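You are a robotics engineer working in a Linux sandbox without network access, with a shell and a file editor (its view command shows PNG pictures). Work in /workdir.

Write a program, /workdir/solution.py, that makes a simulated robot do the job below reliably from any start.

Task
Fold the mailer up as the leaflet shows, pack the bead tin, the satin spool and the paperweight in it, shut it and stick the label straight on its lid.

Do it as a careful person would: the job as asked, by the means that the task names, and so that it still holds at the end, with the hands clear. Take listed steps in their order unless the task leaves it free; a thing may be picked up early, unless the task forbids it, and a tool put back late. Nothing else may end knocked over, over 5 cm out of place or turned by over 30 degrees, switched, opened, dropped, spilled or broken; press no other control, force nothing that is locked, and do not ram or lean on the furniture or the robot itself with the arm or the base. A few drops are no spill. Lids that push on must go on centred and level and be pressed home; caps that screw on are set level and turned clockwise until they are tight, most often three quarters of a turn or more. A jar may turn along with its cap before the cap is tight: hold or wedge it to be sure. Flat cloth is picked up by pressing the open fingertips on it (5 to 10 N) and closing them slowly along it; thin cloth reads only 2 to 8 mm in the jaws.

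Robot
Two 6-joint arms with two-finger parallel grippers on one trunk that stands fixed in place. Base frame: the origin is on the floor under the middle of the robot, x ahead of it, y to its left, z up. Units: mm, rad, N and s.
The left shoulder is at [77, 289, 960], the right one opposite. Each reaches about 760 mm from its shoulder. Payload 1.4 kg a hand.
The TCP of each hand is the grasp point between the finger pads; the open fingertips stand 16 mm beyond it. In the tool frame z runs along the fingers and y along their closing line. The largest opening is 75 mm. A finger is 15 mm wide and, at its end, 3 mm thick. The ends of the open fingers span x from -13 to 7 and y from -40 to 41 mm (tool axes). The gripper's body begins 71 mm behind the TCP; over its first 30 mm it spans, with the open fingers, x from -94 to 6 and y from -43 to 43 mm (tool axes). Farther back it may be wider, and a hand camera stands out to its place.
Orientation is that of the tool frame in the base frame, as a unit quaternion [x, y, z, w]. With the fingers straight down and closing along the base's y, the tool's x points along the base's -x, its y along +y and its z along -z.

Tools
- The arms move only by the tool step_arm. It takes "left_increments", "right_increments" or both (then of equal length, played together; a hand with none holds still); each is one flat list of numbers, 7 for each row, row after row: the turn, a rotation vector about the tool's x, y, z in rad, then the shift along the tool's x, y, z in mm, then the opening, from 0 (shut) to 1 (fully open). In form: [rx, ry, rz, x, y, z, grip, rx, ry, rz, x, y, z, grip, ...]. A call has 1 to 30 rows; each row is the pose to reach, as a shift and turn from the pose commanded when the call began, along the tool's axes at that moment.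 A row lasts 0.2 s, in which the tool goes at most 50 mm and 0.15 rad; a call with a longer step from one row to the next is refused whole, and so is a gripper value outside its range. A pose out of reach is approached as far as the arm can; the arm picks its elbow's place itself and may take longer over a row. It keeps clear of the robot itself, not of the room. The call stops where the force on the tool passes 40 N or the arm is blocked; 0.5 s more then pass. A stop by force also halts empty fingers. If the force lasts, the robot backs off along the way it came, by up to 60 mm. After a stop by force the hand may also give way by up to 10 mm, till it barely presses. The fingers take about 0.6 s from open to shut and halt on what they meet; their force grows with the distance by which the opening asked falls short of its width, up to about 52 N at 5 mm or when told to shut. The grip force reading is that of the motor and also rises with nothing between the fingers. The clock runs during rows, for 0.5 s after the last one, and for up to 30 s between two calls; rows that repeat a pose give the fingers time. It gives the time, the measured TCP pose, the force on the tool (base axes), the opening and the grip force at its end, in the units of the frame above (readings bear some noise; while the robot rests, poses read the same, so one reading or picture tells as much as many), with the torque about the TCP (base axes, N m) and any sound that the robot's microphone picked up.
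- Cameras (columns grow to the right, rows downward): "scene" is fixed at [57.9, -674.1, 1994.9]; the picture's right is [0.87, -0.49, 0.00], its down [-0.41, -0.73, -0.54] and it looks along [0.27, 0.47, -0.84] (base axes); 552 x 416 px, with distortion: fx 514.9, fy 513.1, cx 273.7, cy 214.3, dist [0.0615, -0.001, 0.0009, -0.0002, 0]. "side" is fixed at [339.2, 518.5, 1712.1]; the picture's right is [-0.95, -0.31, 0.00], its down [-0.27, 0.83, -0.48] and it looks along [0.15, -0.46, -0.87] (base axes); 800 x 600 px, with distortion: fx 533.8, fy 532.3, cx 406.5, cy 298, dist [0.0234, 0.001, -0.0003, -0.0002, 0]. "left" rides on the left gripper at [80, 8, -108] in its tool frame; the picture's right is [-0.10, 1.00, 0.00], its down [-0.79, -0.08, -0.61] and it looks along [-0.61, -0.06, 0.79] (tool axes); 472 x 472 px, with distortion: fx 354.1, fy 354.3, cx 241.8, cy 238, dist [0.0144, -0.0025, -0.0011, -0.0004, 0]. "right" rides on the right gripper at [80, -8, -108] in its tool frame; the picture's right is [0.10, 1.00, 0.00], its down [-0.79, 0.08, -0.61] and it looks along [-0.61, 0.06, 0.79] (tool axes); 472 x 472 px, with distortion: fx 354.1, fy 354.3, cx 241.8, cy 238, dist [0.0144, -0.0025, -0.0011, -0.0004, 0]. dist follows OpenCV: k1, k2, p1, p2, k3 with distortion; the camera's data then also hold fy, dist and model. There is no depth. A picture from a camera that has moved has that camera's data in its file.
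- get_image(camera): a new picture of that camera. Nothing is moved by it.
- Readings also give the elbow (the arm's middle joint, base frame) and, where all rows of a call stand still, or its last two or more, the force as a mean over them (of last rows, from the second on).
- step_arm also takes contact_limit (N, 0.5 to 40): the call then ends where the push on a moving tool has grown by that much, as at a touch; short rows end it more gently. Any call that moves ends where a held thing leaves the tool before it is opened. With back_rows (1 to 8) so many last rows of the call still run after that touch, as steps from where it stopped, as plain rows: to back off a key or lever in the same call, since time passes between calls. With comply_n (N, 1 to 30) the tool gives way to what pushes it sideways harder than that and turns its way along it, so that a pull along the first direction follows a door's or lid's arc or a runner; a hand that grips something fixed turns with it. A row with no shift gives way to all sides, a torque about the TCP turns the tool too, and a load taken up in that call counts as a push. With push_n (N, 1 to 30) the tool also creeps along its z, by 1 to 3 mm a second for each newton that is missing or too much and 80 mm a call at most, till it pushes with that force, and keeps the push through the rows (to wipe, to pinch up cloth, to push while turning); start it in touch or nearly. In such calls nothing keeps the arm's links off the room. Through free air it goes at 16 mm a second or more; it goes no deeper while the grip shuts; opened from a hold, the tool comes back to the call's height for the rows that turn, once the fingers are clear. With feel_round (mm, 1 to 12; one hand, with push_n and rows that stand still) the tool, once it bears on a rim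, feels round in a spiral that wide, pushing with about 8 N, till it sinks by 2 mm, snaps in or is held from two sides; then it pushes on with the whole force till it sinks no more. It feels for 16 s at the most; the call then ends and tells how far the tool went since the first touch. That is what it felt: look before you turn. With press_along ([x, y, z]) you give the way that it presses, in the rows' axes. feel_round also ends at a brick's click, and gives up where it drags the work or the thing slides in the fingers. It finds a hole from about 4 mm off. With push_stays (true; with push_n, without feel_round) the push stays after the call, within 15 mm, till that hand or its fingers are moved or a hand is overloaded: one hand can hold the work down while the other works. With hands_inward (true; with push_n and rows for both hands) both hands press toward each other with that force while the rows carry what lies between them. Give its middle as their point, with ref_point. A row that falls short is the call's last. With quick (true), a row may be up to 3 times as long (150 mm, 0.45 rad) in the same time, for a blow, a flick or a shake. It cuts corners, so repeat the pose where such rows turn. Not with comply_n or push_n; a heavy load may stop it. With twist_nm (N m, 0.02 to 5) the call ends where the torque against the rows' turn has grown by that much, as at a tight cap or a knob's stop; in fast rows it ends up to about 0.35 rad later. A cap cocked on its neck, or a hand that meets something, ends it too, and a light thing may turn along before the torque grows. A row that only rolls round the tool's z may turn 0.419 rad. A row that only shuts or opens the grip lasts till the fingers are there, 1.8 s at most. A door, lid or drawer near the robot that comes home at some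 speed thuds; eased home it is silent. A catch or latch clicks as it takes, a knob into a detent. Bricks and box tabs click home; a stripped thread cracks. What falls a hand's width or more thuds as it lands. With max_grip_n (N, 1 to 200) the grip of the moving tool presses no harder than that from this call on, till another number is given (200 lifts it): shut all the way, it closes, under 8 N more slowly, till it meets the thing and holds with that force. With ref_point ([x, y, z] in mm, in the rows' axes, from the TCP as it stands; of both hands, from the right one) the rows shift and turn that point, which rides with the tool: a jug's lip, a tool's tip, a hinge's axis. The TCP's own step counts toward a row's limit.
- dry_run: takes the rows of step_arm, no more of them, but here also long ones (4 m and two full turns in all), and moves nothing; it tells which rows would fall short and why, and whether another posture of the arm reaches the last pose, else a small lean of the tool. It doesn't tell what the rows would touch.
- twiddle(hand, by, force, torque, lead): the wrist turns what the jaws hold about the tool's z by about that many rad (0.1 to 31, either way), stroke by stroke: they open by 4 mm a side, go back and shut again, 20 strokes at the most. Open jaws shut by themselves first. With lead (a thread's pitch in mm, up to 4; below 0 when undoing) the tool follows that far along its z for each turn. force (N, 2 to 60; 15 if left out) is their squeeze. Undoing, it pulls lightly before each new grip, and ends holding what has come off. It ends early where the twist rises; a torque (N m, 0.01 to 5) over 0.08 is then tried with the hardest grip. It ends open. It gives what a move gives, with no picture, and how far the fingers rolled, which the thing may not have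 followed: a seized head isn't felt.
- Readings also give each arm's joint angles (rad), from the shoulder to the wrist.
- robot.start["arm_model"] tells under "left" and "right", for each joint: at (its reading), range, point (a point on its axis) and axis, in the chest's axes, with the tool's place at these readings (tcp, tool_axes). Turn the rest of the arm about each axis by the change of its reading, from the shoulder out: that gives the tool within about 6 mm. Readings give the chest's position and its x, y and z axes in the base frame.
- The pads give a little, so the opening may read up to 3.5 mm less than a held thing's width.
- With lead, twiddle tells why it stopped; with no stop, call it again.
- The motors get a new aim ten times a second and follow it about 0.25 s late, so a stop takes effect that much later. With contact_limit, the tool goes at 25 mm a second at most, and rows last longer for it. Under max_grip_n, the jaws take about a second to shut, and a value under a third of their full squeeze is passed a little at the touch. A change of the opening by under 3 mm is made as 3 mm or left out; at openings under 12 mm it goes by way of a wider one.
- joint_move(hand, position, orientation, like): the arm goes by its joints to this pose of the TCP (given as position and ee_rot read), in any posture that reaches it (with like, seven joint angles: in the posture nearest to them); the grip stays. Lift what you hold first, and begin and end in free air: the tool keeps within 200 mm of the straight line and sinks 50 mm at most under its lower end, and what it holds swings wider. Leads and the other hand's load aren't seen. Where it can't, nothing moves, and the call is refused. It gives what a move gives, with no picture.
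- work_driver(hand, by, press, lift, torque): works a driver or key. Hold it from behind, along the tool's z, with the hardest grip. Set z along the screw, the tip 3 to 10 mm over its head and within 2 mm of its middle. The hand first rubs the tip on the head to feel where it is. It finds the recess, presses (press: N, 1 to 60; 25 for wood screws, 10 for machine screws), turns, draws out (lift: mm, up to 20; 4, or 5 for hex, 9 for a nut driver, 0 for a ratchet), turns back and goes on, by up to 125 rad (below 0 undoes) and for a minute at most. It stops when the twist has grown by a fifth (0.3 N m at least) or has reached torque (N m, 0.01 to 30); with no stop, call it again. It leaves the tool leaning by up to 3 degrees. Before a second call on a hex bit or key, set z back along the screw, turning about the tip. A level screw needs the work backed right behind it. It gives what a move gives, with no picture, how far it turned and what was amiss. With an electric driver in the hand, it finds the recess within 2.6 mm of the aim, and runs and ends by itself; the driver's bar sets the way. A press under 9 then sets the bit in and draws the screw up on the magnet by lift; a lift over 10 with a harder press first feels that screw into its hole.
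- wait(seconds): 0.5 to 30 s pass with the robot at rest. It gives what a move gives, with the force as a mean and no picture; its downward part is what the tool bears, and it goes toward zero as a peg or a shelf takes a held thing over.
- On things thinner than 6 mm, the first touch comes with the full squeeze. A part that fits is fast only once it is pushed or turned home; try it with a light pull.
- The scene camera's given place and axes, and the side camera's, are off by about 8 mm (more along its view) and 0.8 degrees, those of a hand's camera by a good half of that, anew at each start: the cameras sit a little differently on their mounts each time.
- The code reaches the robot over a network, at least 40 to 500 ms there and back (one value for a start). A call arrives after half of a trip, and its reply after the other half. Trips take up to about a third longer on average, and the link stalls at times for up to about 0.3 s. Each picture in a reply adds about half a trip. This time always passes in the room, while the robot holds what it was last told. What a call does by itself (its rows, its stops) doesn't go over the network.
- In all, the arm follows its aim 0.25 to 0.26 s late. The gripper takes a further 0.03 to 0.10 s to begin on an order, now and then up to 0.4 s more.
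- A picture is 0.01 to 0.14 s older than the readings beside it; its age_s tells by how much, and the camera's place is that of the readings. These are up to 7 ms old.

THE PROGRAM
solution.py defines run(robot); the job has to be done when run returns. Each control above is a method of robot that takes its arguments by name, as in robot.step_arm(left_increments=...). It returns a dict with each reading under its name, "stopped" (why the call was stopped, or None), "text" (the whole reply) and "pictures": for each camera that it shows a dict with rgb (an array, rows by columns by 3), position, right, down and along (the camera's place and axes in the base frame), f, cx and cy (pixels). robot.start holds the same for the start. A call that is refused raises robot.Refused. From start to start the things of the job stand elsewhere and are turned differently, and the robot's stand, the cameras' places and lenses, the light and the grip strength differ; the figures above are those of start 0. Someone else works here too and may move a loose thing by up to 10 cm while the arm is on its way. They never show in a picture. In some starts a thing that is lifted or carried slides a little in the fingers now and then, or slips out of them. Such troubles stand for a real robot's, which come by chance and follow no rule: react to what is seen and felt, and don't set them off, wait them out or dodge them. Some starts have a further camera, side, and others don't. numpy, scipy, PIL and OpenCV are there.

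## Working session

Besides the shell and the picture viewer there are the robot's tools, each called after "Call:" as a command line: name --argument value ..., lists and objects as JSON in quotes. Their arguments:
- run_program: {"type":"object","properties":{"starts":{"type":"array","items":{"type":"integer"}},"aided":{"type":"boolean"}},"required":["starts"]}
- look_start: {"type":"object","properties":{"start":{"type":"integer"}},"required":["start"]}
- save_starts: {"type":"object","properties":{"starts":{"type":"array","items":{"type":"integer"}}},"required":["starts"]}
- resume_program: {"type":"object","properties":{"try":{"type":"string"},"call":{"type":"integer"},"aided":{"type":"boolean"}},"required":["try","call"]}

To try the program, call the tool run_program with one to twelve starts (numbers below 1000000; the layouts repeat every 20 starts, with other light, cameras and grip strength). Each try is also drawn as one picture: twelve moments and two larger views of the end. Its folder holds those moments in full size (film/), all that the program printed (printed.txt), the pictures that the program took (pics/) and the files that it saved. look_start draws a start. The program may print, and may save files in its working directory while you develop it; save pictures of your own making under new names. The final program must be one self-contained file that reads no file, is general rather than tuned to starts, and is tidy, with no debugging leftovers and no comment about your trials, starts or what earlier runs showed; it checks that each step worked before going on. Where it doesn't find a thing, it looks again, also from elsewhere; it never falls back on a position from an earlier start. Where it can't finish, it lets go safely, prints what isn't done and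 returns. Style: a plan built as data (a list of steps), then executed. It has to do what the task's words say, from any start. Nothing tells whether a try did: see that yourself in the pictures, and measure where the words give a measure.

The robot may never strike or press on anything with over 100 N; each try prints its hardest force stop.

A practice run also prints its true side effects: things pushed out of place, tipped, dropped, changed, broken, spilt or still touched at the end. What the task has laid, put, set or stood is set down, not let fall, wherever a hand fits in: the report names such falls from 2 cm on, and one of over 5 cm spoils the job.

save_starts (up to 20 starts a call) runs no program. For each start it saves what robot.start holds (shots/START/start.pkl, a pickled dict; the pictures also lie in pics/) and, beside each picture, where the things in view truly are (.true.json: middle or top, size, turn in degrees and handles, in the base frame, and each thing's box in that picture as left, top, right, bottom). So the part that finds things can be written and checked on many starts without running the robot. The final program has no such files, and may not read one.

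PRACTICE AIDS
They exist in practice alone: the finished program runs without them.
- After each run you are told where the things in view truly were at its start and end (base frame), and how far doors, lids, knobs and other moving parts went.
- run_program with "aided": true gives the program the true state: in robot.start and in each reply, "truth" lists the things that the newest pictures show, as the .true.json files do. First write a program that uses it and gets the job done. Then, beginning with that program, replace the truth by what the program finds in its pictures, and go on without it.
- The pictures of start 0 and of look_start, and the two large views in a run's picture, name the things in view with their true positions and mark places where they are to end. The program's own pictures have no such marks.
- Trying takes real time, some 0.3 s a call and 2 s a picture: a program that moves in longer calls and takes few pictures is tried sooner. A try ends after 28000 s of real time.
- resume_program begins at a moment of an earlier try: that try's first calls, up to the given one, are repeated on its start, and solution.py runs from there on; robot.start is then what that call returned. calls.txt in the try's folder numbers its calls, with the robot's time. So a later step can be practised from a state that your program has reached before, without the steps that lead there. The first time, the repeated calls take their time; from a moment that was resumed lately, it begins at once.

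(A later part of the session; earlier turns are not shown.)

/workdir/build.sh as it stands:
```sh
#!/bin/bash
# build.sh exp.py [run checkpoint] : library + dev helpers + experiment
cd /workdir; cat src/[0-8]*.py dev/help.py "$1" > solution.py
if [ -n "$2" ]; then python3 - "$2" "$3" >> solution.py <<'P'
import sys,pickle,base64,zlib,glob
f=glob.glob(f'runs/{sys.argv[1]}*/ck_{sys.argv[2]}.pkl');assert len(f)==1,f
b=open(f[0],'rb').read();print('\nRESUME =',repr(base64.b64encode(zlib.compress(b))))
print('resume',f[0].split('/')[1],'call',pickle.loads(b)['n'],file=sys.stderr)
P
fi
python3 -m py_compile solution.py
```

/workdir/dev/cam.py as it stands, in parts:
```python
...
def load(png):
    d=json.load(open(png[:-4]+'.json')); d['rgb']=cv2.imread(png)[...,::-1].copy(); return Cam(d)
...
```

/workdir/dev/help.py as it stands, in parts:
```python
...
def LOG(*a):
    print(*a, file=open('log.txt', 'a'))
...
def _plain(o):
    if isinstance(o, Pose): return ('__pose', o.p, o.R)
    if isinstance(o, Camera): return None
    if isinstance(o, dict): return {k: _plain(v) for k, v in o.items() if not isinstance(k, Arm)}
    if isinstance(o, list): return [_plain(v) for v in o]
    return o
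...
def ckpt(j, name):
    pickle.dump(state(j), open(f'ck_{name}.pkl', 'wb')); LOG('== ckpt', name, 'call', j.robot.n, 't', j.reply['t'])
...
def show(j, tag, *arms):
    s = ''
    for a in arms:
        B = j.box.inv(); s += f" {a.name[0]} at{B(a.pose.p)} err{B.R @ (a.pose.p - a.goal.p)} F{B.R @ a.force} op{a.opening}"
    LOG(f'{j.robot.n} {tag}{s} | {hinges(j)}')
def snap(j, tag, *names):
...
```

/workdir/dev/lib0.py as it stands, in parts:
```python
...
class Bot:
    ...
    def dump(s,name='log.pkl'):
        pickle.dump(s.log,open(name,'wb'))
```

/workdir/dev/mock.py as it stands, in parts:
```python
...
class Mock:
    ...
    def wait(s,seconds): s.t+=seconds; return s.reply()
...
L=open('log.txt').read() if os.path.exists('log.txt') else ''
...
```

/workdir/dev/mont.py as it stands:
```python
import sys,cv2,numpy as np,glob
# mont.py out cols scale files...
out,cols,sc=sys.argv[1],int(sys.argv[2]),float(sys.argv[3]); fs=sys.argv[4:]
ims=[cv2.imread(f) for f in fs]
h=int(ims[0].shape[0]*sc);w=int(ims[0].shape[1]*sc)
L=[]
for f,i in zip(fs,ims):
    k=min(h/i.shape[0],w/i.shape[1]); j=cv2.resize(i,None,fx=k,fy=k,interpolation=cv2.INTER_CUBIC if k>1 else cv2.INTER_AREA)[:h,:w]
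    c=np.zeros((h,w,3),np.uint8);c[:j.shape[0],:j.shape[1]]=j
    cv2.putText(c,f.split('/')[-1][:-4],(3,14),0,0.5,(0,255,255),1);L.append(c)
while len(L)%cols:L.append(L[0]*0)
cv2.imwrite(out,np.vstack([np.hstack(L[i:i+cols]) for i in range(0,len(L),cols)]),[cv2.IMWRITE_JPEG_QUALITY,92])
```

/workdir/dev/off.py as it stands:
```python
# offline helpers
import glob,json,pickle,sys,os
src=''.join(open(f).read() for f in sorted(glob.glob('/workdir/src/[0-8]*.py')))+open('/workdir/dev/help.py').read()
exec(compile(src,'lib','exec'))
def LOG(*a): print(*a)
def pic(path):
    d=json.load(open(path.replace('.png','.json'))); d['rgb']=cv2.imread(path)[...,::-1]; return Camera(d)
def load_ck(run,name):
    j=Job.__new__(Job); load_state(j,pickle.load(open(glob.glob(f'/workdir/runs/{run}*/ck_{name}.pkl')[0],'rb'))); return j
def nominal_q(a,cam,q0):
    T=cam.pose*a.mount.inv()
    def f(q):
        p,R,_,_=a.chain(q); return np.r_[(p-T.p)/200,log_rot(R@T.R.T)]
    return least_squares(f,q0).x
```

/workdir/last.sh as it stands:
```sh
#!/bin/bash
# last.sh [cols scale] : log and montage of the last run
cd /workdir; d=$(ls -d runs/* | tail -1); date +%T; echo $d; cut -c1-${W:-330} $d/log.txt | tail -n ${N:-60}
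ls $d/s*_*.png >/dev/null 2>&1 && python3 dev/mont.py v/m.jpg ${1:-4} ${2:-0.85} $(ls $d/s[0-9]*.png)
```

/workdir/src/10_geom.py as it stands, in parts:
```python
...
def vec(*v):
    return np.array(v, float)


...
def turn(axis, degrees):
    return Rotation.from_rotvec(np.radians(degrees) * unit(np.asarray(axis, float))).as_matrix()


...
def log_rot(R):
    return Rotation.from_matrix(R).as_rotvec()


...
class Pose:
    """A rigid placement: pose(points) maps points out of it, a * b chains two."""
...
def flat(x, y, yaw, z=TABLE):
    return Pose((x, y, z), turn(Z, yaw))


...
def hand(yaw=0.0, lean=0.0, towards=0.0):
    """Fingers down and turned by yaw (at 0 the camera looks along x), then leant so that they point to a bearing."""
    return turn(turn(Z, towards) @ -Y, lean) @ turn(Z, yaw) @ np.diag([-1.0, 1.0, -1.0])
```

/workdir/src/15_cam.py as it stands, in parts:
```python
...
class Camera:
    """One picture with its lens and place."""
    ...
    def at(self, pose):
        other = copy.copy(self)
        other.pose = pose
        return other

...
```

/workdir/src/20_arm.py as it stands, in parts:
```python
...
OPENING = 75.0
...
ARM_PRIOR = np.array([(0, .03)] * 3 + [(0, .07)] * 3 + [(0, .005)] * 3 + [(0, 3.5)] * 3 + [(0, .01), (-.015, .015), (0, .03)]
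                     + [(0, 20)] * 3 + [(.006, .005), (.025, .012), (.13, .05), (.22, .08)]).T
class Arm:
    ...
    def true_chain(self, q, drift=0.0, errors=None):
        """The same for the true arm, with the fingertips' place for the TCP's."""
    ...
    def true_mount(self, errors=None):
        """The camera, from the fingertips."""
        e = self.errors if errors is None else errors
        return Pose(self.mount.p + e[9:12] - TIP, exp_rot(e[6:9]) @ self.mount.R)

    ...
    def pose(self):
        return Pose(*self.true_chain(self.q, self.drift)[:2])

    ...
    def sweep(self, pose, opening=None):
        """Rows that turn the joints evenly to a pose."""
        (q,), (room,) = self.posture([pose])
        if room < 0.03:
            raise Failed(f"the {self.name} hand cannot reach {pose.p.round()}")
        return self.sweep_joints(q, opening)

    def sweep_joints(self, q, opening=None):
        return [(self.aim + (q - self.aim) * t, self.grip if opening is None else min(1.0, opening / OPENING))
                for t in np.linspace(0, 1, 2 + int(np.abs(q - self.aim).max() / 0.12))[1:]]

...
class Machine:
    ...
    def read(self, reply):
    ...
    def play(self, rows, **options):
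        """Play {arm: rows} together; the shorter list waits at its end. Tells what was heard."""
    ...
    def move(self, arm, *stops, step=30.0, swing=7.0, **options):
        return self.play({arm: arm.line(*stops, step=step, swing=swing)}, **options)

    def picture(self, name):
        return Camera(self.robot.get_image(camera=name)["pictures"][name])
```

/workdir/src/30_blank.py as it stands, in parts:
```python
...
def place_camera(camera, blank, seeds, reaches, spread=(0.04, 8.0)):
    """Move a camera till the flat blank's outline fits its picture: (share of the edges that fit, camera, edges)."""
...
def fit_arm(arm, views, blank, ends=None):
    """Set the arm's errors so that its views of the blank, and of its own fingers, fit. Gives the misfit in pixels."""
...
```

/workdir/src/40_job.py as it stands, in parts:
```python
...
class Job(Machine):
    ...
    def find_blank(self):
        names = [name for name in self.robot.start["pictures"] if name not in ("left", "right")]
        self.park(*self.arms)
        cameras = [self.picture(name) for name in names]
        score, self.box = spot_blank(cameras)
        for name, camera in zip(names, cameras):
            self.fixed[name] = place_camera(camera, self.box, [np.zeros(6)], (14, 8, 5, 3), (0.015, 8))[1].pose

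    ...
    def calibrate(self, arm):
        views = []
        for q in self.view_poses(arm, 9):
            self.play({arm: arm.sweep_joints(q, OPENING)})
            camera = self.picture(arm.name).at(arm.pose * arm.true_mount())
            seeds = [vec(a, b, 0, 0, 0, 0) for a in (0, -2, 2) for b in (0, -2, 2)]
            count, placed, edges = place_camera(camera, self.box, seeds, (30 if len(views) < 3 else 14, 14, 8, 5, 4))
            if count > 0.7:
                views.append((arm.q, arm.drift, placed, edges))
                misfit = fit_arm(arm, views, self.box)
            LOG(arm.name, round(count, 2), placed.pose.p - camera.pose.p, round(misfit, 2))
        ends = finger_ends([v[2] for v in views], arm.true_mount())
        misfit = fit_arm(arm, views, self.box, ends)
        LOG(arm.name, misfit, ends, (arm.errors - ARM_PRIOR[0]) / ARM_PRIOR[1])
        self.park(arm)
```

```bash
cd /workdir; cat > t3.py <<'E'
exec(open('dev/off.py').read())
j=load_ck('010','end'); true=flat(356,108,2.0); rec=pickle.load(open('runs/010_start14/rec.pkl','rb'))
np.set_printoptions(precision=1)
D={'left':[],'right':[]}
for name,aim,q0,q1,q2,d,p1,p2 in rec:
    a=getattr(j,name); V=D[name]; out=[]
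    for p in (p1,p2):
        c=Camera(p); cam=c.at(Pose(*a.true_chain(q2,d)[:2])*a.true_mount())
        seeds = [vec(x, b, 0, 0, 0, 0) for x in (0, -2, 2) for b in (0, -2, 2)]
        out.append(place_camera(cam,true,seeds,(30,14,8,5,4),(0.06,20)))
    n,pl,e=out[1]
    print(name[0],np.degrees(q2).round().astype(int),'%.2f'%n,'moved %.1f'%(1000*np.abs(q2-q0).max()),'%.1f'%np.linalg.norm(pl.pose.p-out[0][1].pose.p),pl.pose.p-cam.pose.p,np.degrees(log_rot(pl.pose.R@cam.pose.R.T)))
    V.append((q2,d,pl,e))
    if len(V)<5: fit_arm(a,V,true)
pickle.dump({k:[(q,d,_plain(pl.pose),e) for q,d,pl,e in V] for k,V in D.items()},open('v/cal14.pkl','wb'))
for a in j.arms: print(fit_arm(a,D[a.name],true),((a.errors - ARM_PRIOR[0]) / ARM_PRIOR[1]).round(1))
E
python3 t3.py
```

```text
l [ 38  52  63  80 111 -66] 0.73 moved 0.7 0.6 [ -2.6 -15.4   5.8] [-2.  -3.  -4.6]
l [ 18  46  65  78  82 -60] 0.91 moved 2.7 0.3 [-2.5  3.4 -0.1] [-0.1 -0.8 -0.2]
l [ 39  -9 139  29  97 -59] 0.91 moved 0.7 0.1 [-0.3 -2.3  4.2] [-0.  -0.3  0.2]
l [ 36  18 102  59  99 -58] 0.93 moved 4.7 0.5 [ 0.4 -0.2 -0.1] [ 0.1  0.2 -0. ]
l [ 55  14 120  33 107 -46] 1.00 moved 0.9 0.2 [-0.3  0.3 -0. ] [ 0.1 -0.1  0.1]
l [ 69  29 102  53 121 -34] 0.98 moved 1.6 0.7 [ 0.1 -0.2 -0.5] [ 0.2 -0.1 -0. ]
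l [  6  25  96  66  69 -31] 0.90 moved 1.5 0.2 [-0.4 -2.2  0.7] [ 0.1 -0.2  0.1]
l [33 39 76 60 89 -3] 0.99 moved 0.6 0.1 [ 0.8 -2.9 -0.7] [ 0.  -0.1 -0.2]
l [11 53 69 77 57 19] 0.86 moved 0.5 0.2 [ 1.5 -2.1 -0.8] [-0.1 -0.5  0.1]
l [34 47 55 80 92 41] 0.98 moved 2.5 0.2 [ 2.7 -4.7 -0.7] [ 0.2 -0.3 -0. ]
l [ 21  20 113  43  70  68] 0.88 moved 0.6 0.1 [ 4.1 -3.3  1.2] [ 0.2 -0.2  0.2]
l [36 33 78 72 91 90] 0.93 moved 2.6 0.5 [ 6.4 -3.8 -1.1] [ 0.4 -0.2  0.1]
l [-1 47 75 73 62 95] 1.00 moved 0.7 0.4 [ 4.9 -0.2 -2.5] [ 0.4 -0.2  0. ]
l [ 31   1 128  40  97 109] 0.94 moved 0.9 0.2 [ 6.  -3.1  1.1] [ 0.3 -0.1  0.2]
l [ 10  -4 152   6  64 110] 1.00 moved 5.2 1.6 [ 4.3 -0.7  1.4] [ 0.2 -0.2  0.4]
l [  5  21 126  18  58 111] 0.97 moved 2.5 1.1 [ 3.7 -0.2 -0.4] [ 0.4 -0.1  0.2]
r [ 59  41  78  52 102 -52] 0.79 moved 0.8 0.1 [15.7  3.  19.8] [-3.1  0.   2.3]
r [ 66  28  95  42 110 -25] 0.83 moved 0.7 0.1 [-1.  -2.5  0.5] [ 0.   0.1 -0.1]
r [ 64  66  27  81  99 -15] 0.91 moved 4.2 1.3 [-0.7 -4.9  0.3] [-0.3  0.3  0.1]
r [ 50  49  56  69  94 -12] 0.93 moved 0.8 0.1 [ 1.3  0.6 -0. ] [-0.1  0.1  0. ]
r [44 55 53 65 70 13] 0.85 moved 6.9 1.7 [-0.1  0.3 -0.3] [-0.  -0.2  0.1]
r [37 42 76 54 70 18] 0.84 moved 0.5 0.1 [-0.7  0.8 -0.7] [-0.  -0.1  0. ]
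r [51 58 39 79 93 23] 0.97 moved 0.8 0.1 [-0.   2.1 -0.1] [0.1 0.1 0.2]
r [50 46 65 60 80 55] 0.98 moved 1.1 0.1 [0.8 3.1 0.3] [ 0.1 -0.2  0. ]
r [36 61 45 62 66 61] 0.97 moved 1.6 0.2 [ 2.   0.4 -0.9] [ 0.1 -0.1 -0.2]
r [28 73 29 78 51 65] 0.92 moved 8.3 13.2 [-1.8 -2.  -2.5] [ 0.3 -0.2 -0.1]
r [47 29 85 50 90 84] 0.97 moved 5.3 12.7 [ 1.   4.2 -0.3] [ 0.  -0.2 -0.1]
r [50 54 45 81 92 92] 0.95 moved 6.1 0.7 [ 2.3  5.3 -0.8] [-0.  -0.1  0.1]
r [ 30  22 119  17  55  93] 0.81 moved 0.8 1.2 [ 0.3  1.7 -1.5] [ 0.  -0.2 -0.2]
r [ 50  24 106  25  80  98] 0.98 moved 1.8 0.4 [ 0.6  3.7 -0.7] [ 0.1 -0.3 -0.2]
r [ 29  34  94  44  60 107] 0.71 moved 1.8 0.3 [ 3.4  1.3 -2.4] [ 0.1  0.  -0.1]
r [ 31  46  69  64  63 108] 0.81 moved 1.1 0.2 [ 4.1  1.7 -2. ] [ 0.1 -0.1 -0.1]
0.5557619003884783 [ 0.3 -0.3 -0.1 -1.1  0.3 -1.   0.1 -0.1  0.1  0.2 -0.4 -0.3 -0.4 -0.1  0.  -0.7 -0.2  0.2  1.6 -1.1  0.2  0.2]
0.7692626415032154 [ 0.1  1.7 -1.1  0.7  0.4 -0.5 -0.1  0.9  0.2  1.1 -1.4 -1.3  1.1  0.2  0.2  0.2  0.1  0.8 -1.7 -1.6  1.1  1. ]
```

```bash
cd /workdir; python3 - <<'E'
s=open('src/20_arm.py').read()
s=s.replace('''        return [(self.aim + (q - self.aim) * t, self.grip if opening is None else min(1.0, opening / OPENING))
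                for t in np.linspace(0, 1, 2 + int(np.abs(q - self.aim).max() / 0.12))[1:]]''','''        return [(self.aim + (q - self.aim) * t * t * (3 - 2 * t), self.grip if opening is None else min(1.0, opening / OPENING))
                for t in np.linspace(0, 1, 4 + int(np.abs(q - self.aim).max() / 0.09))[1:]]''')
s=s.replace('''    def picture(self, name):
''','''    def settle(self):
        """Wait till the arms have stopped swinging."""
        for _ in range(5):
            before = np.array([arm.q for arm in self.arms])
            self.read(self.robot.wait(seconds=0.6))
            if np.abs(before - [arm.q for arm in self.arms]).max() < 0.0015:
                break

    def picture(self, name):
''')
open('src/20_arm.py','w').write(s)
s=open('src/40_job.py').read()
s=s.replace("            camera = self.picture(arm.name).at(","            self.settle()\n            camera = self.picture(arm.name).at(")
s=s.replace("count > 0.7","count > 0.62")
s=s.replace("            LOG(arm.name, round(count, 2), placed.pose.p - camera.pose.p, round(misfit, 2))\n","")
s=s.replace("LOG(arm.name, misfit, ends, (arm.errors - ARM_PRIOR[0]) / ARM_PRIOR[1])","LOG(arm.name, len(views), round(misfit, 2), (arm.errors - ARM_PRIOR[0]) / ARM_PRIOR[1])")
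open('src/40_job.py','w').write(s)
E
cat > dev/e2.py <<'E'
def experiment(j):
    if not j.resumed:
        j.find_blank()
        for a in j.arms: j.calibrate(a)
        ckpt(j,'cal')
    B=j.box; L,R=j.arms
    P=lambda x,y,z,R=hand(): B*Pose((x,y,z),R)
    H=hand(60,25,60)
    j.play({R:R.sweep(P(20,-50,80,H),0)}); j.move(R,P(20,-50,10,H),P(20,-50,-10,H),step=15); show(j,'hold',R)
    ckpt(j,'hold')
    H=hand(-90,25,0); y=55
    j.play({L:L.sweep(P(-128,y,80,H),0)}); j.move(L,P(-128,y,10,H),P(-128,y,-2,H),step=15); show(j,'down',L)
    snap(j,'a','left','side')
    for x in (-120,-116,-112):
        j.move(L,P(x,y,-2,H)); show(j,f'x{x}',L)
    for x,z in ((-112,2),(-112,5),(-112,10),(-106,10),(-96,10),(-85,15)):
        j.move(L,P(x,y,z,H),step=3); show(j,f'x{x} z{z}',L); snap(j,'b','left')
    j.move(L,P(-140,y,40,H)); snap(j,'c','left','side')
E
./build.sh dev/e2.py; cat >> dev/help.py <<'E'
E
sed -i 's/^m=Mock/Job.calibrate=lambda s,a:None\nm=Mock/' dev/mock.py; python3 dev/mock.py
```

```text
mock t 25 ok
```

Call:
run_program --starts '[14]' --aided true

```text
start 14: the program ran to its end; ended at 123 s after 70 calls; force stops 0; side effects: order box is still touched; picture: runs/011_start14/film.png
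truly, at the start (base frame, mm): mailer middle [356.0, 108.0, 741.0], turned -88.0 degrees; bead tin middle [399.0, -214.0, 758.0], turned -74.0 degrees; mailer inside top [360.0, 108.0, 743.0], turned -88.0 degrees; satin spool middle [312.0, -230.0, 758.0], turned -74.0 degrees; paperweight middle [482.0, -185.0, 758.0], turned -68.0 degrees; label middle [371.0, 424.0, 815.0], turned -107.0 degrees; mailer left outer wall middle [352.0, 228.0, 741.0], turned to -0.0 degrees (shut 90.0, open 0.0); mailer left wall top middle [350.0, 263.0, 741.0], turned to 0.0 degrees (shut 90.0, open 0.0); mailer left front ear middle [268.0, 213.0, 741.0], turned to -0.0 degrees (shut 90.0, open 0.0); mailer left back ear middle [436.0, 220.0, 741.0], turned to 0.0 degrees (shut 90.0, open 0.0); mailer front wall middle [271.0, 105.0, 741.0], turned to 0.0 degrees (shut 90.0, open 0.0); mailer left inner wall middle [349.0, 297.0, 741.0], turned to 0.0 degrees (shut 90.0, open 0.0); mailer back wall middle [442.0, 111.0, 741.0], turned to -0.0 degrees (shut 90.0, open 0.0); mailer left lid wing middle [522.0, 215.0, 741.0], turned to 0.0 degrees (shut 90.0, open 0.0); mailer lid middle [526.0, 115.0, 741.0], turned to -0.0 degrees (shut 90.0, open 0.0); mailer right outer wall middle [361.0, -12.0, 741.0], turned to -0.0 degrees (shut 90.0, open 0.0)
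truly, at the end (base frame, mm): mailer middle [357.0, 109.0, 741.0], turned -88.0 degrees; bead tin middle [399.0, -214.0, 758.0], turned -74.0 degrees; mailer inside top [361.0, 109.0, 743.0], turned -88.0 degrees; satin spool middle [312.0, -230.0, 758.0], turned -74.0 degrees; paperweight middle [482.0, -185.0, 758.0], turned -68.0 degrees; label middle [371.0, 424.0, 815.0], turned -107.0 degrees; mailer right outer wall middle [362.0, -11.0, 741.0], turned to 0.0 degrees (shut 90.0, open 0.0); mailer right back ear middle [445.0, 4.0, 742.0], turned to 0.0 degrees (shut 90.0, open 0.0); mailer back wall middle [443.0, 112.0, 741.0], turned to 0.0 degrees (shut 90.0, open 0.0); mailer right wall top middle [363.0, -46.0, 742.0], turned to -0.0 degrees (shut 90.0, open 0.0); mailer right front ear middle [277.0, -3.0, 742.0], turned to 0.0 degrees (shut 90.0, open 0.0); mailer front wall middle [272.0, 106.0, 742.0], turned to 0.0 degrees (shut 90.0, open 0.0); mailer left front ear middle [269.0, 214.0, 742.0], turned to -0.0 degrees (shut 90.0, open 0.0); mailer right inner wall middle [365.0, -80.0, 742.0], turned to -0.0 degrees (shut 90.0, open 0.0); mailer right lid wing middle [531.0, 15.0, 742.0], turned to 0.0 degrees (shut 90.0, open 0.0); mailer lid middle [527.0, 116.0, 742.0], turned to 0.0 degrees (shut 90.0, open 0.0)
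truly, parts that move: mailer left outer wall turns from 90 (shut) to 0 (open) degrees: -0 at the start, -0 to -0 on the way, 0 at the end; mailer left wall top turns from 90 (shut) to 0 (open) degrees: 0 at the start, 0 to 0 on the way, 0 at the end; mailer left front ear turns from 90 (shut) to 0 (open) degrees: -0 at the start, -0 to -0 on the way, -0 at the end; mailer left back ear turns from 90 (shut) to 0 (open) degrees: 0 at the start, 0 to 0 on the way, 0 at the end; mailer front wall turns from 90 (shut) to 0 (open) degrees: 0 at the start, 0 to 0 on the way, 0 at the end; mailer left inner wall turns from 90 (shut) to 0 (open) degrees: 0 at the start, 0 to 0 on the way, 0 at the end; mailer back wall turns from 90 (shut) to 0 (open) degrees: -0 at the start, -0 to -0 on the way, 0 at the end; mailer left lid wing turns from 90 (shut) to 0 (open) degrees: 0 at the start, 0 to 0 on the way, 0 at the end
EXC
```

```bash
cd /workdir; ./last.sh 5 0.65
```

```text
23:16:04
runs/011_start14
left 9 0.48 [ 0.3 -0.1 -0.2 -1.1  0.3 -1.  -0.3 -0.3 -0.1  0.3 -0.6 -0.3 -0.4 -0.1  0.1 -1.2 -0.1  0.3  1.1 -0.7 -0.3  0.2]
right 9 1.0 [ 0.3  2.1 -1.4  0.8  0.5 -0.5 -0.   0.7  0.2  1.2 -1.2 -2.3  2.3 -0.4  0.2 -0.1  0.3  0.9 -1.3 -0.7  0.6  0.1]
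== ckpt cal call 67 t 112.1
69 hold r at[ 21.  -48.5   4. ] err[ 1.   1.5 14. ] F[-2.3 -2.5  6.1] op0.0 | M[357.0, 109.0, 741.0] 2 tilt0 
== ckpt hold call 69 t 118.9
   call 70 ["left hand out of reach, approached as far as the arm can: row 17 (row 17: the arm would meet the robot's body; short by 7.0 mm and 0.052 rad)"] None
Traceback (most recent call last):
  File "solution.py", line 601, in run
    experiment(j)
    ~~~~~~~~~~^^^
  File "solution.py", line 615, in experiment
    j.play({L:L.sweep(P(-128,y,80,H),0)}); j.move(L,P(-128,y,10,H),P(-128,y,-2,H),step=15); show(j,'down',L)
    ~~~~~~^^^^^^^^^^^^^^^^^^^^^^^^^^^^^^^
  File "solution.py", line 331, in play
    raise Failed(f"the arm stopped short: {self.reply['stopped'] or 'out of reach'}")
<run_path>.Failed: the arm stopped short: out of reach
```

View /workdir/v/m.jpg

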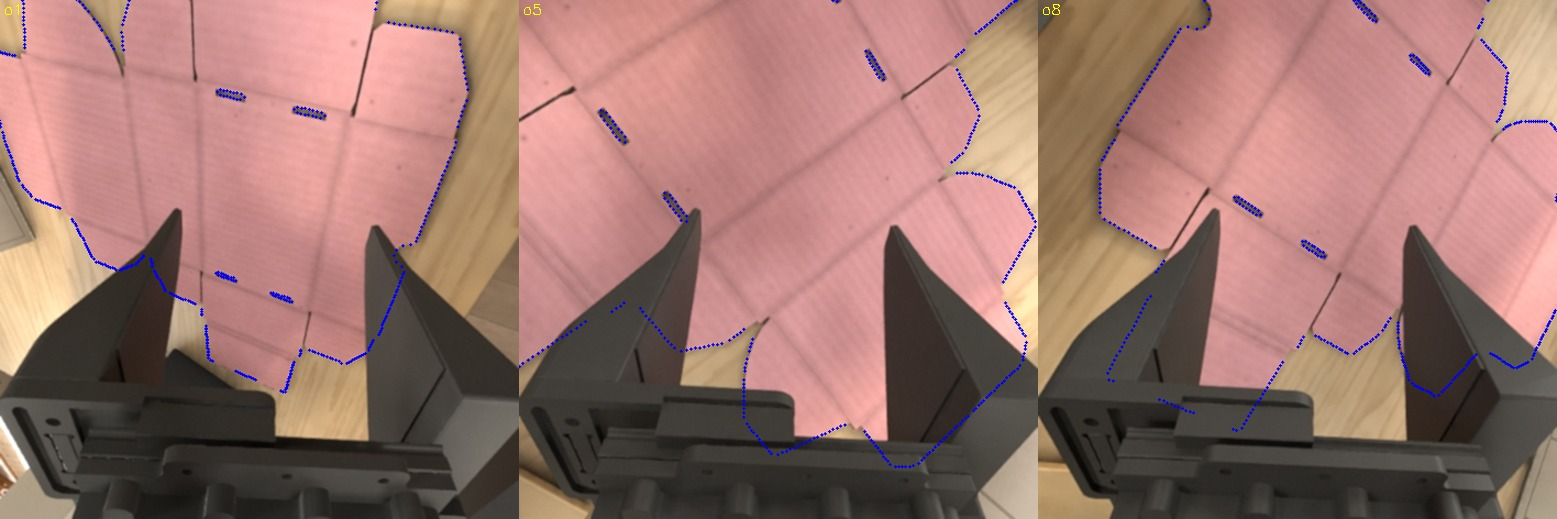

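```bash
cd /workdir; sed -i 's/^ls \$d\/s/rm -f v\/m.jpg; ls $d\/s/' last.sh; cat > dev/e2.py <<'E'
def experiment(j):
    B=j.box; L,R=j.arms
    P=lambda x,y,z,R=hand(): B*Pose((x,y,z),R)
    H=hand(-90,10,0); y=55
    j.play({L:L.sweep(P(-128,y,80,H),0)}); j.move(L,P(-128,y,10,H),P(-128,y,-2,H),step=15); show(j,'down',L)
    snap(j,'a','left')
    for x in (-120,-116,-112):
        j.move(L,P(x,y,-2,H)); show(j,f'x{x}',L)
    for x,z in ((-112,2),(-112,5),(-112,10),(-106,10),(-96,10),(-85,15)):
        j.move(L,P(x,y,z,H),step=3); show(j,f'x{x} z{z}',L); snap(j,'b','left')
    j.move(L,P(-130,y,60,H)); snap(j,'c','left','side')
E
./build.sh dev/e2.py 011 hold; python3 dev/mock.py
```

```text
mock t 16 okresume 011_start14 call 69
```

Call:
resume_program --try "011_start14" --call 69 --aided true

```text
start 14: the program ran to its end; ended at 137 s after 21 calls; force stops 0; side effects: order box is still touched; picture: runs/012_start14/film.png
truly, at the start (base frame, mm): mailer middle [356.0, 108.0, 741.0], turned -88.0 degrees; bead tin middle [399.0, -214.0, 758.0], turned -74.0 degrees; mailer inside top [360.0, 108.0, 743.0], turned -88.0 degrees; satin spool middle [312.0, -230.0, 758.0], turned -74.0 degrees; paperweight middle [482.0, -185.0, 758.0], turned -68.0 degrees; label middle [371.0, 424.0, 815.0], turned -107.0 degrees; mailer left outer wall middle [352.0, 228.0, 741.0], turned to -0.0 degrees (shut 90.0, open 0.0); mailer left wall top middle [350.0, 263.0, 741.0], turned to 0.0 degrees (shut 90.0, open 0.0); mailer left front ear middle [268.0, 213.0, 741.0], turned to -0.0 degrees (shut 90.0, open 0.0); mailer left back ear middle [436.0, 220.0, 741.0], turned to 0.0 degrees (shut 90.0, open 0.0); mailer front wall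 middle [271.0, 105.0, 741.0], turned to 0.0 degrees (shut 90.0, open 0.0); mailer left inner wall middle [349.0, 297.0, 741.0], turned to 0.0 degrees (shut 90.0, open 0.0); mailer back wall middle [442.0, 111.0, 741.0], turned to -0.0 degrees (shut 90.0, open 0.0); mailer left lid wing middle [522.0, 215.0, 741.0], turned to 0.0 degrees (shut 90.0, open 0.0); mailer lid middle [526.0, 115.0, 741.0], turned to -0.0 degrees (shut 90.0, open 0.0); mailer right outer wall middle [361.0, -12.0, 741.0], turned to -0.0 degrees (shut 90.0, open 0.0)
truly, at the end (base frame, mm): mailer middle [357.0, 109.0, 741.0], turned -88.0 degrees; bead tin middle [399.0, -214.0, 758.0], turned -74.0 degrees; mailer inside top [361.0, 109.0, 743.0], turned -88.0 degrees; satin spool middle [312.0, -230.0, 758.0], turned -74.0 degrees; paperweight middle [482.0, -185.0, 758.0], turned -68.0 degrees; label middle [371.0, 424.0, 815.0], turned -107.0 degrees; mailer right outer wall middle [362.0, -11.0, 741.0], turned to 0.0 degrees (shut 90.0, open 0.0); mailer right back ear middle [446.0, 4.0, 742.0], turned to 0.0 degrees (shut 90.0, open 0.0); mailer back wall middle [443.0, 113.0, 741.0], turned to 0.0 degrees (shut 90.0, open 0.0); mailer front wall middle [272.0, 106.0, 742.0], turned to 0.1 degrees (shut 90.0, open 0.0); mailer left front ear middle [269.0, 215.0, 742.0], turned to -0.0 degrees (shut 90.0, open 0.0); mailer right wall top middle [363.0, -45.0, 742.0], turned to -0.0 degrees (shut 90.0, open 0.0); mailer right front ear middle [278.0, -3.0, 742.0], turned to 0.0 degrees (shut 90.0, open 0.0); mailer right inner wall middle [365.0, -80.0, 742.0], turned to -0.0 degrees (shut 90.0, open 0.0); mailer right lid wing middle [531.0, 16.0, 742.0], turned to 0.0 degrees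 (shut 90.0, open 0.0); mailer lid middle [527.0, 116.0, 742.0], turned to -0.0 degrees (shut 90.0, open 0.0)
truly, parts that move: mailer left outer wall turns from 90 (shut) to 0 (open) degrees: -0 at the start, -0 to -0 on the way, 0 at the end; mailer left wall top turns from 90 (shut) to 0 (open) degrees: 0 at the start, 0 to 0 on the way, -0 at the end; mailer left front ear turns from 90 (shut) to 0 (open) degrees: -0 at the start, -0 to -0 on the way, -0 at the end; mailer left back ear turns from 90 (shut) to 0 (open) degrees: 0 at the start, 0 to 0 on the way, 0 at the end; mailer front wall turns from 90 (shut) to 0 (open) degrees: 0 at the start, 0 to 0.1 on the way, 0.1 at the end; mailer left inner wall turns from 90 (shut) to 0 (open) degrees: 0 at the start, 0 to 0 on the way, 0 at the end; mailer back wall turns from 90 (shut) to 0 (open) degrees: -0 at the start, -0 to -0 on the way, 0 at the end; mailer left lid wing turns from 90 (shut) to 0 (open) degrees: 0 at the start, 0 to 0 on the way, 0 at the end
```

```bash
cd /workdir; ./last.sh 5 0.65
```

```text
23:18:38
runs/012_start14
71 down l at[-127.4   57.     1.2] err[0.6 2.  3.2] F[-2.3 -1.6  6.9] op0.0 | M[357.0, 109.0, 741.0] 2 tilt0 
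72 snap a | M[357.0, 109.0, 741.0] 2 tilt0 
73 x-120 l at[-127.7   56.     1.2] err[-7.7  1.   3.2] F[-5.1 -0.8  8.3] op0.0 | M[357.0, 109.0, 741.0] 2 tilt0 
74 x-116 l at[-127.6   55.7    1.1] err[-11.6   0.7   3.1] F[-6.1 -0.8 10.6] op0.0 | M[357.0, 109.0, 741.0] 2 tilt0 
75 x-112 l at[-127.2   55.4    0.8] err[-15.2   0.4   2.8] F[-6.7 -1.8 10.3] op0.0 | M[357.0, 109.0, 741.0] 2 tilt0 
76 x-112 z2 l at[-119.2   54.8    1.9] err[-7.2 -0.2 -0.1] F[ 2.  -3.4 -3.1] op0.0 | M[357.0, 109.0, 741.0] 2 tilt0 
77 snap b | M[357.0, 109.0, 741.0] 2 tilt0 
78 x-112 z5 l at[-115.3   53.1    4.5] err[-3.3 -1.9 -0.5] F[-0.4  0.8 -3.1] op0.0 | M[357.0, 109.0, 741.0] 2 tilt0 
79 snap b | M[357.0, 109.0, 741.0] 2 tilt0 
80 x-112 z10 l at[-114.6   52.6    8.9] err[-2.6 -2.4 -1.1] F[-0.6 -0.9 -1.2] op0.0 | M[357.0, 109.0, 741.0] 2 tilt0 
81 snap b | M[357.0, 109.0, 741.0] 2 tilt0 
82 x-106 z10 l at[-107.5   53.9    9.9] err[-1.5 -1.1 -0.1] F[-0.8 -2.   0.2] op0.0 | M[357.0, 109.0, 741.0] 2 tilt0 
83 snap b | M[357.0, 109.0, 741.0] 2 tilt0 
84 x-96 z10 l at[-97.9  55.1   9.3] err[-1.9  0.1 -0.7] F[-0.8  0.8  0.8] op0.0 | M[357.0, 109.0, 741.0] 2 tilt0 
85 snap b | M[357.0, 109.0, 741.0] 2 tilt0 
86 x-85 z15 l at[-85.6  54.1  14.6] err[-0.6 -0.9 -0.5] F[-0.4 -1.5  2.1] op0.0 | M[357.0, 109.0, 741.0] 2 tilt0 
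87 snap b | M[357.0, 109.0, 741.0] 2 tilt0 
90 snap c | M[357.0, 109.0, 741.0] 2 tilt0 
```

View /workdir/v/m.jpg

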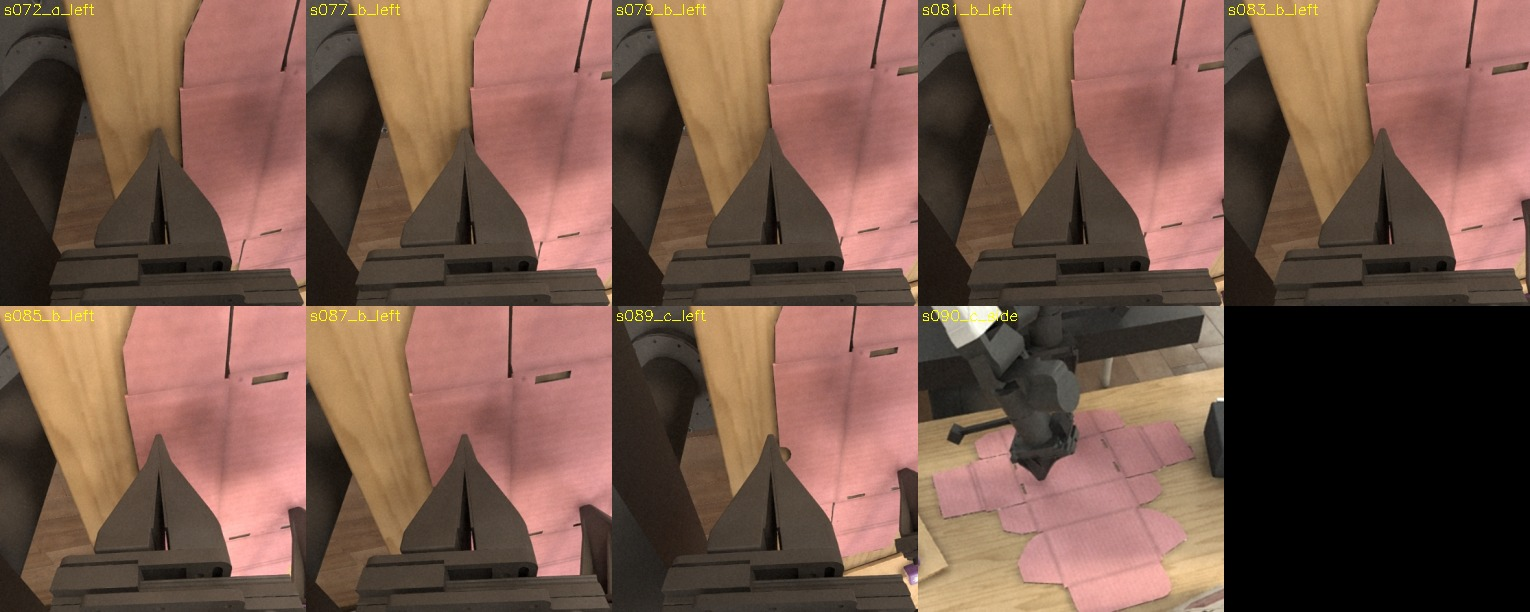

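```bash
cd /workdir; sed -i 's/op{a.opening}"/op{a.opening} g{j.reply.get(a.name+'"'"'_finger_force'"'"')}"/' dev/help.py; cat > dev/e2.py <<'E'
def experiment(j):
    B=j.box; L,R=j.arms
    P=lambda x,y,z,R=hand(): B*Pose((x,y,z),R)
    y=55
    def G(xi,zi,op,tilt):
        # inner pad at xi, zi; the outer finger raised by tilt
        Rr=turn(Y,tilt); return B*Pose(vec(xi,y,zi)+Rr@vec(-op/2,0,0),Rr@hand(-90))
    j.play({L:L.sweep(G(-45,80,75,-2),75)}); j.move(L,G(-45,15,75,-2)); j.move(L,G(-45,6,75,-2),step=3); j.settle(); show(j,'near',L)
    j.move(L,G(-45,-6,75,-2),step=3); show(j,'down',L)
    snap(j,'a','left')
    for op in (71,68):
        j.move(L,op,G(-45-(75-op)/2,-6,op,-2)); show(j,f'op{op}',L)
    snap(j,'a','left')
    for t,op in ((1,68),(4,68),(8,65),(14,65),(20,62)):
        j.move(L,op,G(-48.5,-6,op,t),swing=1); show(j,f't{t}',L); snap(j,'b','left')
    j.move(L,75,G(-48.5,40,75,20)); snap(j,'c','left','side')
E
./build.sh dev/e2.py 011 hold; python3 dev/mock.py
```

```text
mock t 19 okresume 011_start14 call 69
```

Call:
resume_program --try "011_start14" --call 69 --aided true

```text
start 14: the program ran to its end; ended at 124 s after 2 calls; force stops 0; side effects: order box is still touched; picture: runs/013_start14/film.png
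truly, at the start (base frame, mm): mailer middle [356.0, 108.0, 741.0], turned -88.0 degrees; bead tin middle [399.0, -214.0, 758.0], turned -74.0 degrees; mailer inside top [360.0, 108.0, 743.0], turned -88.0 degrees; satin spool middle [312.0, -230.0, 758.0], turned -74.0 degrees; paperweight middle [482.0, -185.0, 758.0], turned -68.0 degrees; label middle [371.0, 424.0, 815.0], turned -107.0 degrees; mailer left outer wall middle [352.0, 228.0, 741.0], turned to -0.0 degrees (shut 90.0, open 0.0); mailer left wall top middle [350.0, 263.0, 741.0], turned to 0.0 degrees (shut 90.0, open 0.0); mailer left front ear middle [268.0, 213.0, 741.0], turned to -0.0 degrees (shut 90.0, open 0.0); mailer left back ear middle [436.0, 220.0, 741.0], turned to 0.0 degrees (shut 90.0, open 0.0); mailer front wall middle [271.0, 105.0, 741.0], turned to 0.0 degrees (shut 90.0, open 0.0); mailer left inner wall middle [349.0, 297.0, 741.0], turned to 0.0 degrees (shut 90.0, open 0.0); mailer back wall middle [442.0, 111.0, 741.0], turned to -0.0 degrees (shut 90.0, open 0.0); mailer left lid wing middle [522.0, 215.0, 741.0], turned to 0.0 degrees (shut 90.0, open 0.0); mailer lid middle [526.0, 115.0, 741.0], turned to -0.0 degrees (shut 90.0, open 0.0); mailer right outer wall middle [361.0, -12.0, 741.0], turned to -0.0 degrees (shut 90.0, open 0.0)
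truly, at the end (base frame, mm): mailer middle [357.0, 109.0, 741.0], turned -88.0 degrees; bead tin middle [399.0, -214.0, 758.0], turned -74.0 degrees; mailer inside top [361.0, 109.0, 743.0], turned -88.0 degrees; satin spool middle [312.0, -230.0, 758.0], turned -74.0 degrees; paperweight middle [482.0, -185.0, 758.0], turned -68.0 degrees; label middle [371.0, 424.0, 815.0], turned -107.0 degrees; mailer right outer wall middle [362.0, -11.0, 741.0], turned to 0.0 degrees (shut 90.0, open 0.0); mailer right back ear middle [446.0, 4.0, 741.0], turned to 0.0 degrees (shut 90.0, open 0.0); mailer back wall middle [443.0, 112.0, 741.0], turned to 0.0 degrees (shut 90.0, open 0.0); mailer right wall top middle [363.0, -46.0, 742.0], turned to -0.0 degrees (shut 90.0, open 0.0); mailer left front ear middle [269.0, 214.0, 742.0], turned to -0.0 degrees (shut 90.0, open 0.0); mailer right front ear middle [277.0, -3.0, 742.0], turned to 0.0 degrees (shut 90.0, open 0.0); mailer front wall middle [272.0, 106.0, 742.0], turned to 0.0 degrees (shut 90.0, open 0.0); mailer left outer wall middle [353.0, 229.0, 741.0], turned to 0.0 degrees (shut 90.0, open 0.0); mailer right inner wall middle [365.0, -80.0, 742.0], turned to -0.0 degrees (shut 90.0, open 0.0); mailer left wall top middle [351.0, 264.0, 742.0], turned to -0.0 degrees (shut 90.0, open 0.0)
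truly, parts that move: mailer left outer wall turns from 90 (shut) to 0 (open) degrees: -0 at the start, -0 to -0 on the way, 0 at the end; mailer left wall top turns from 90 (shut) to 0 (open) degrees: 0 at the start, 0 to 0 on the way, -0 at the end; mailer left front ear turns from 90 (shut) to 0 (open) degrees: -0 at the start, -0 to -0 on the way, -0 at the end; mailer left back ear turns from 90 (shut) to 0 (open) degrees: 0 at the start, 0 to 0 on the way, 0 at the end; mailer front wall turns from 90 (shut) to 0 (open) degrees: 0 at the start, 0 to 0 on the way, 0 at the end; mailer left inner wall turns from 90 (shut) to 0 (open) degrees: 0 at the start, 0 to 0 on the way, 0 at the end; mailer back wall turns from 90 (shut) to 0 (open) degrees: -0 at the start, -0 to -0 on the way, 0 at the end; mailer left lid wing turns from 90 (shut) to 0 (open) degrees: 0 at the start, 0 to 0 on the way, 0 at the end
EXC
```

```bash
cd /workdir; ./last.sh 5 0.65
```

```text
23:19:58
runs/013_start14
   call 70 ['the left forearm leant on something, up to 11 N'] None
   call 71 ['left hand out of reach, approached as far as the arm can: row 1 (row 1: the arm would meet the other arm; short by 24.0 mm and 0.017 rad)', 'the left forearm leant on something, up to 9 N'] None
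Traceback (most recent call last):
  File "solution.py", line 601, in run
    experiment(j)
    ~~~~~~~~~~^^^
  File "solution.py", line 611, in experiment
    j.play({L:L.sweep(G(-45,80,75,-2),75)}); j.move(L,G(-45,15,75,-2)); j.move(L,G(-45,6,75,-2),step=3); j.settle(); show(j,'near',L)
                                             ~~~~~~^^^^^^^^^^^^^^^^^^^
  File "solution.py", line 335, in move
    return self.play({arm: arm.line(*stops, step=step, swing=swing)}, **options)
           ~~~~~~~~~^^^^^^^^^^^^^^^^^^^^^^^^^^^^^^^^^^^^^^^^^^^^^^^^^^^^^^^^^^^^
  File "solution.py", line 331, in play
    raise Failed(f"the arm stopped short: {self.reply['stopped'] or 'out of reach'}")
<run_path>.Failed: the arm stopped short: out of reach
```

View /workdir/v/m.jpg

```text
The path /workdir/v/m.jpg does not exist. Please provide a valid path.
```

```bash
cd /workdir; ./build.sh dev/e2.py 011 cal; python3 dev/mock.py
```

```text
mock t 19 okresume 011_start14 call 67
```

Call:
resume_program --try "011_start14" --call 67 --aided true

```text
start 14: the program ran to its end; ended at 135 s after 22 calls; force stops 0; side effects: none; picture: runs/014_start14/film.png
truly, at the start (base frame, mm): mailer middle [356.0, 108.0, 741.0], turned -88.0 degrees; bead tin middle [399.0, -214.0, 758.0], turned -74.0 degrees; mailer inside top [360.0, 108.0, 743.0], turned -88.0 degrees; satin spool middle [312.0, -230.0, 758.0], turned -74.0 degrees; paperweight middle [482.0, -185.0, 758.0], turned -68.0 degrees; label middle [371.0, 424.0, 815.0], turned -107.0 degrees; mailer left outer wall middle [352.0, 228.0, 741.0], turned to -0.0 degrees (shut 90.0, open 0.0); mailer left wall top middle [350.0, 263.0, 741.0], turned to 0.0 degrees (shut 90.0, open 0.0);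 mailer left front ear middle [268.0, 213.0, 741.0], turned to -0.0 degrees (shut 90.0, open 0.0); mailer left back ear middle [436.0, 220.0, 741.0], turned to 0.0 degrees (shut 90.0, open 0.0); mailer front wall middle [271.0, 105.0, 741.0], turned to 0.0 degrees (shut 90.0, open 0.0); mailer left inner wall middle [349.0, 297.0, 741.0], turned to 0.0 degrees (shut 90.0, open 0.0); mailer back wall middle [442.0, 111.0, 741.0], turned to -0.0 degrees (shut 90.0, open 0.0); mailer left lid wing middle [522.0, 215.0, 741.0], turned to 0.0 degrees (shut 90.0, open 0.0); mailer lid middle [526.0, 115.0, 741.0], turned to -0.0 degrees (shut 90.0, open 0.0); mailer right outer wall middle [361.0, -12.0, 741.0], turned to -0.0 degrees (shut 90.0, open 0.0)
truly, at the end (base frame, mm): mailer middle [357.0, 108.0, 742.0], turned -88.0 degrees; bead tin middle [399.0, -214.0, 758.0], turned -74.0 degrees; mailer inside top [361.0, 108.0, 743.0], turned -88.0 degrees; satin spool middle [312.0, -230.0, 758.0], turned -74.0 degrees; paperweight middle [482.0, -185.0, 758.0], turned -68.0 degrees; label middle [371.0, 424.0, 815.0], turned -107.0 degrees; mailer left front ear middle [268.0, 213.0, 742.0], turned to 0.0 degrees (shut 90.0, open 0.0); mailer front wall middle [272.0, 104.0, 742.0], turned to 0.7 degrees (shut 90.0, open 0.0); mailer left outer wall middle [352.0, 228.0, 742.0], turned to 0.1 degrees (shut 90.0, open 0.0); mailer left wall top middle [350.0, 263.0, 742.0], turned to -0.0 degrees (shut 90.0, open 0.0); mailer left inner wall middle [349.0, 297.0, 742.0], turned to -0.0 degrees (shut 90.0, open 0.0); mailer right front ear middle [277.0, -4.0, 742.0], turned to -0.0 degrees (shut 90.0, open 0.0); mailer left back ear middle [436.0, 220.0, 742.0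], turned to 0.0 degrees (shut 90.0, open 0.0); mailer back wall middle [442.0, 111.0, 742.0], turned to -0.0 degrees (shut 90.0, open 0.0); mailer right outer wall middle [362.0, -12.0, 742.0], turned to 0.0 degrees (shut 90.0, open 0.0); mailer right wall top middle [363.0, -47.0, 742.0], turned to -0.0 degrees (shut 90.0, open 0.0)
truly, parts that move: mailer left outer wall turns from 90 (shut) to 0 (open) degrees: -0 at the start, -0 to 0.1 on the way, 0.1 at the end; mailer left wall top turns from 90 (shut) to 0 (open) degrees: 0 at the start, 0 to 0 on the way, -0 at the end; mailer left front ear turns from 90 (shut) to 0 (open) degrees: -0 at the start, -0 to -0 on the way, 0 at the end; mailer left back ear turns from 90 (shut) to 0 (open) degrees: 0 at the start, 0 to 0 on the way, 0 at the end; mailer front wall turns from 90 (shut) to 0 (open) degrees: 0 at the start, 0 to 6.1 on the way, 0.7 at the end; mailer left inner wall turns from 90 (shut) to 0 (open) degrees: 0 at the start, 0 to 0 on the way, -0 at the end; mailer back wall turns from 90 (shut) to 0 (open) degrees: -0 at the start, -0 to -0 on the way, -0 at the end; mailer left lid wing turns from 90 (shut) to 0 (open) degrees: 0 at the start, 0 to 0 on the way, 0 at the end
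```

```bash
cd /workdir; ./last.sh 5 0.65
```

```text
23:21:59
runs/014_start14
71 near l at[-82.3  56.1   3.9] err[ 0.2  1.1 -0.8] F[ 0.5 -1.   0.5] op75.0 g0.0 | M[356.0, 108.0, 741.0] 2 tilt0 
72 down l at[-81.5  56.3   2.1] err[1.  1.3 9.4] F[-2.7  0.3 11.9] op74.8 g0.2 | M[356.0, 108.0, 741.0] 2 tilt0 
73 snap a | M[356.0, 108.0, 741.0] 2 tilt0 
74 op71 l at[-81.   56.3   2. ] err[1.5 1.3 9.2] F[-0.7  0.  11.2] op71.3 g1.9 | M[356.0, 108.0, 741.0] 2 tilt0 
75 op68 l at[-81.1  56.3   2. ] err[1.4 1.3 9.2] F[-0.3 -0.9 11.4] op69.2 g5.1 | M[356.0, 108.0, 742.0] 2 tilt0 
76 snap a | M[356.0, 108.0, 742.0] 2 tilt0 
77 t1 l at[-81.6  55.4   3.8] err[0.9 0.4 9.3] F[-4.1  0.1  7.4] op69.0 g4.7 | M[356.0, 108.0, 741.0] 2 tilt0 fw=3
78 snap b | M[356.0, 108.0, 741.0] 2 tilt0 fw=3
79 t4 l at[-81.8  55.5   5.5] err[0.6 0.5 9.1] F[-3.3 -0.3  7.7] op69.0 g3.9 | M[356.0, 108.0, 741.0] 2 tilt0 fw=6
80 snap b | M[356.0, 108.0, 741.0] 2 tilt0 fw=6
81 t8 l at[-81.5  54.8   8. ] err[-0.8 -0.1  9.4] F[-3.1  0.1  7.8] op64.6 g0.0 | M[357.0, 108.0, 741.0] 2 tilt0 fw=1
82 snap b | M[357.0, 108.0, 741.0] 2 tilt0 fw=1
83 t14 l at[-80.9  55.   11.8] err[-0.9 -0.   9.9] F[-1.7  0.7  7.2] op64.6 g0.0 | M[357.0, 108.0, 742.0] 2 tilt0 fw=1
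84 snap b | M[357.0, 108.0, 742.0] 2 tilt0 fw=1
85 t20 l at[-79.4  55.1  14.9] err[-1.7  0.1 10.3] F[-1.4  0.2  6.5] op61.4 g0.0 | M[357.0, 108.0, 742.0] 2 tilt0 fw=1
86 snap b | M[357.0, 108.0, 742.0] 2 tilt0 fw=1
89 snap c | M[357.0, 108.0, 742.0] 2 tilt0 fw=1
```

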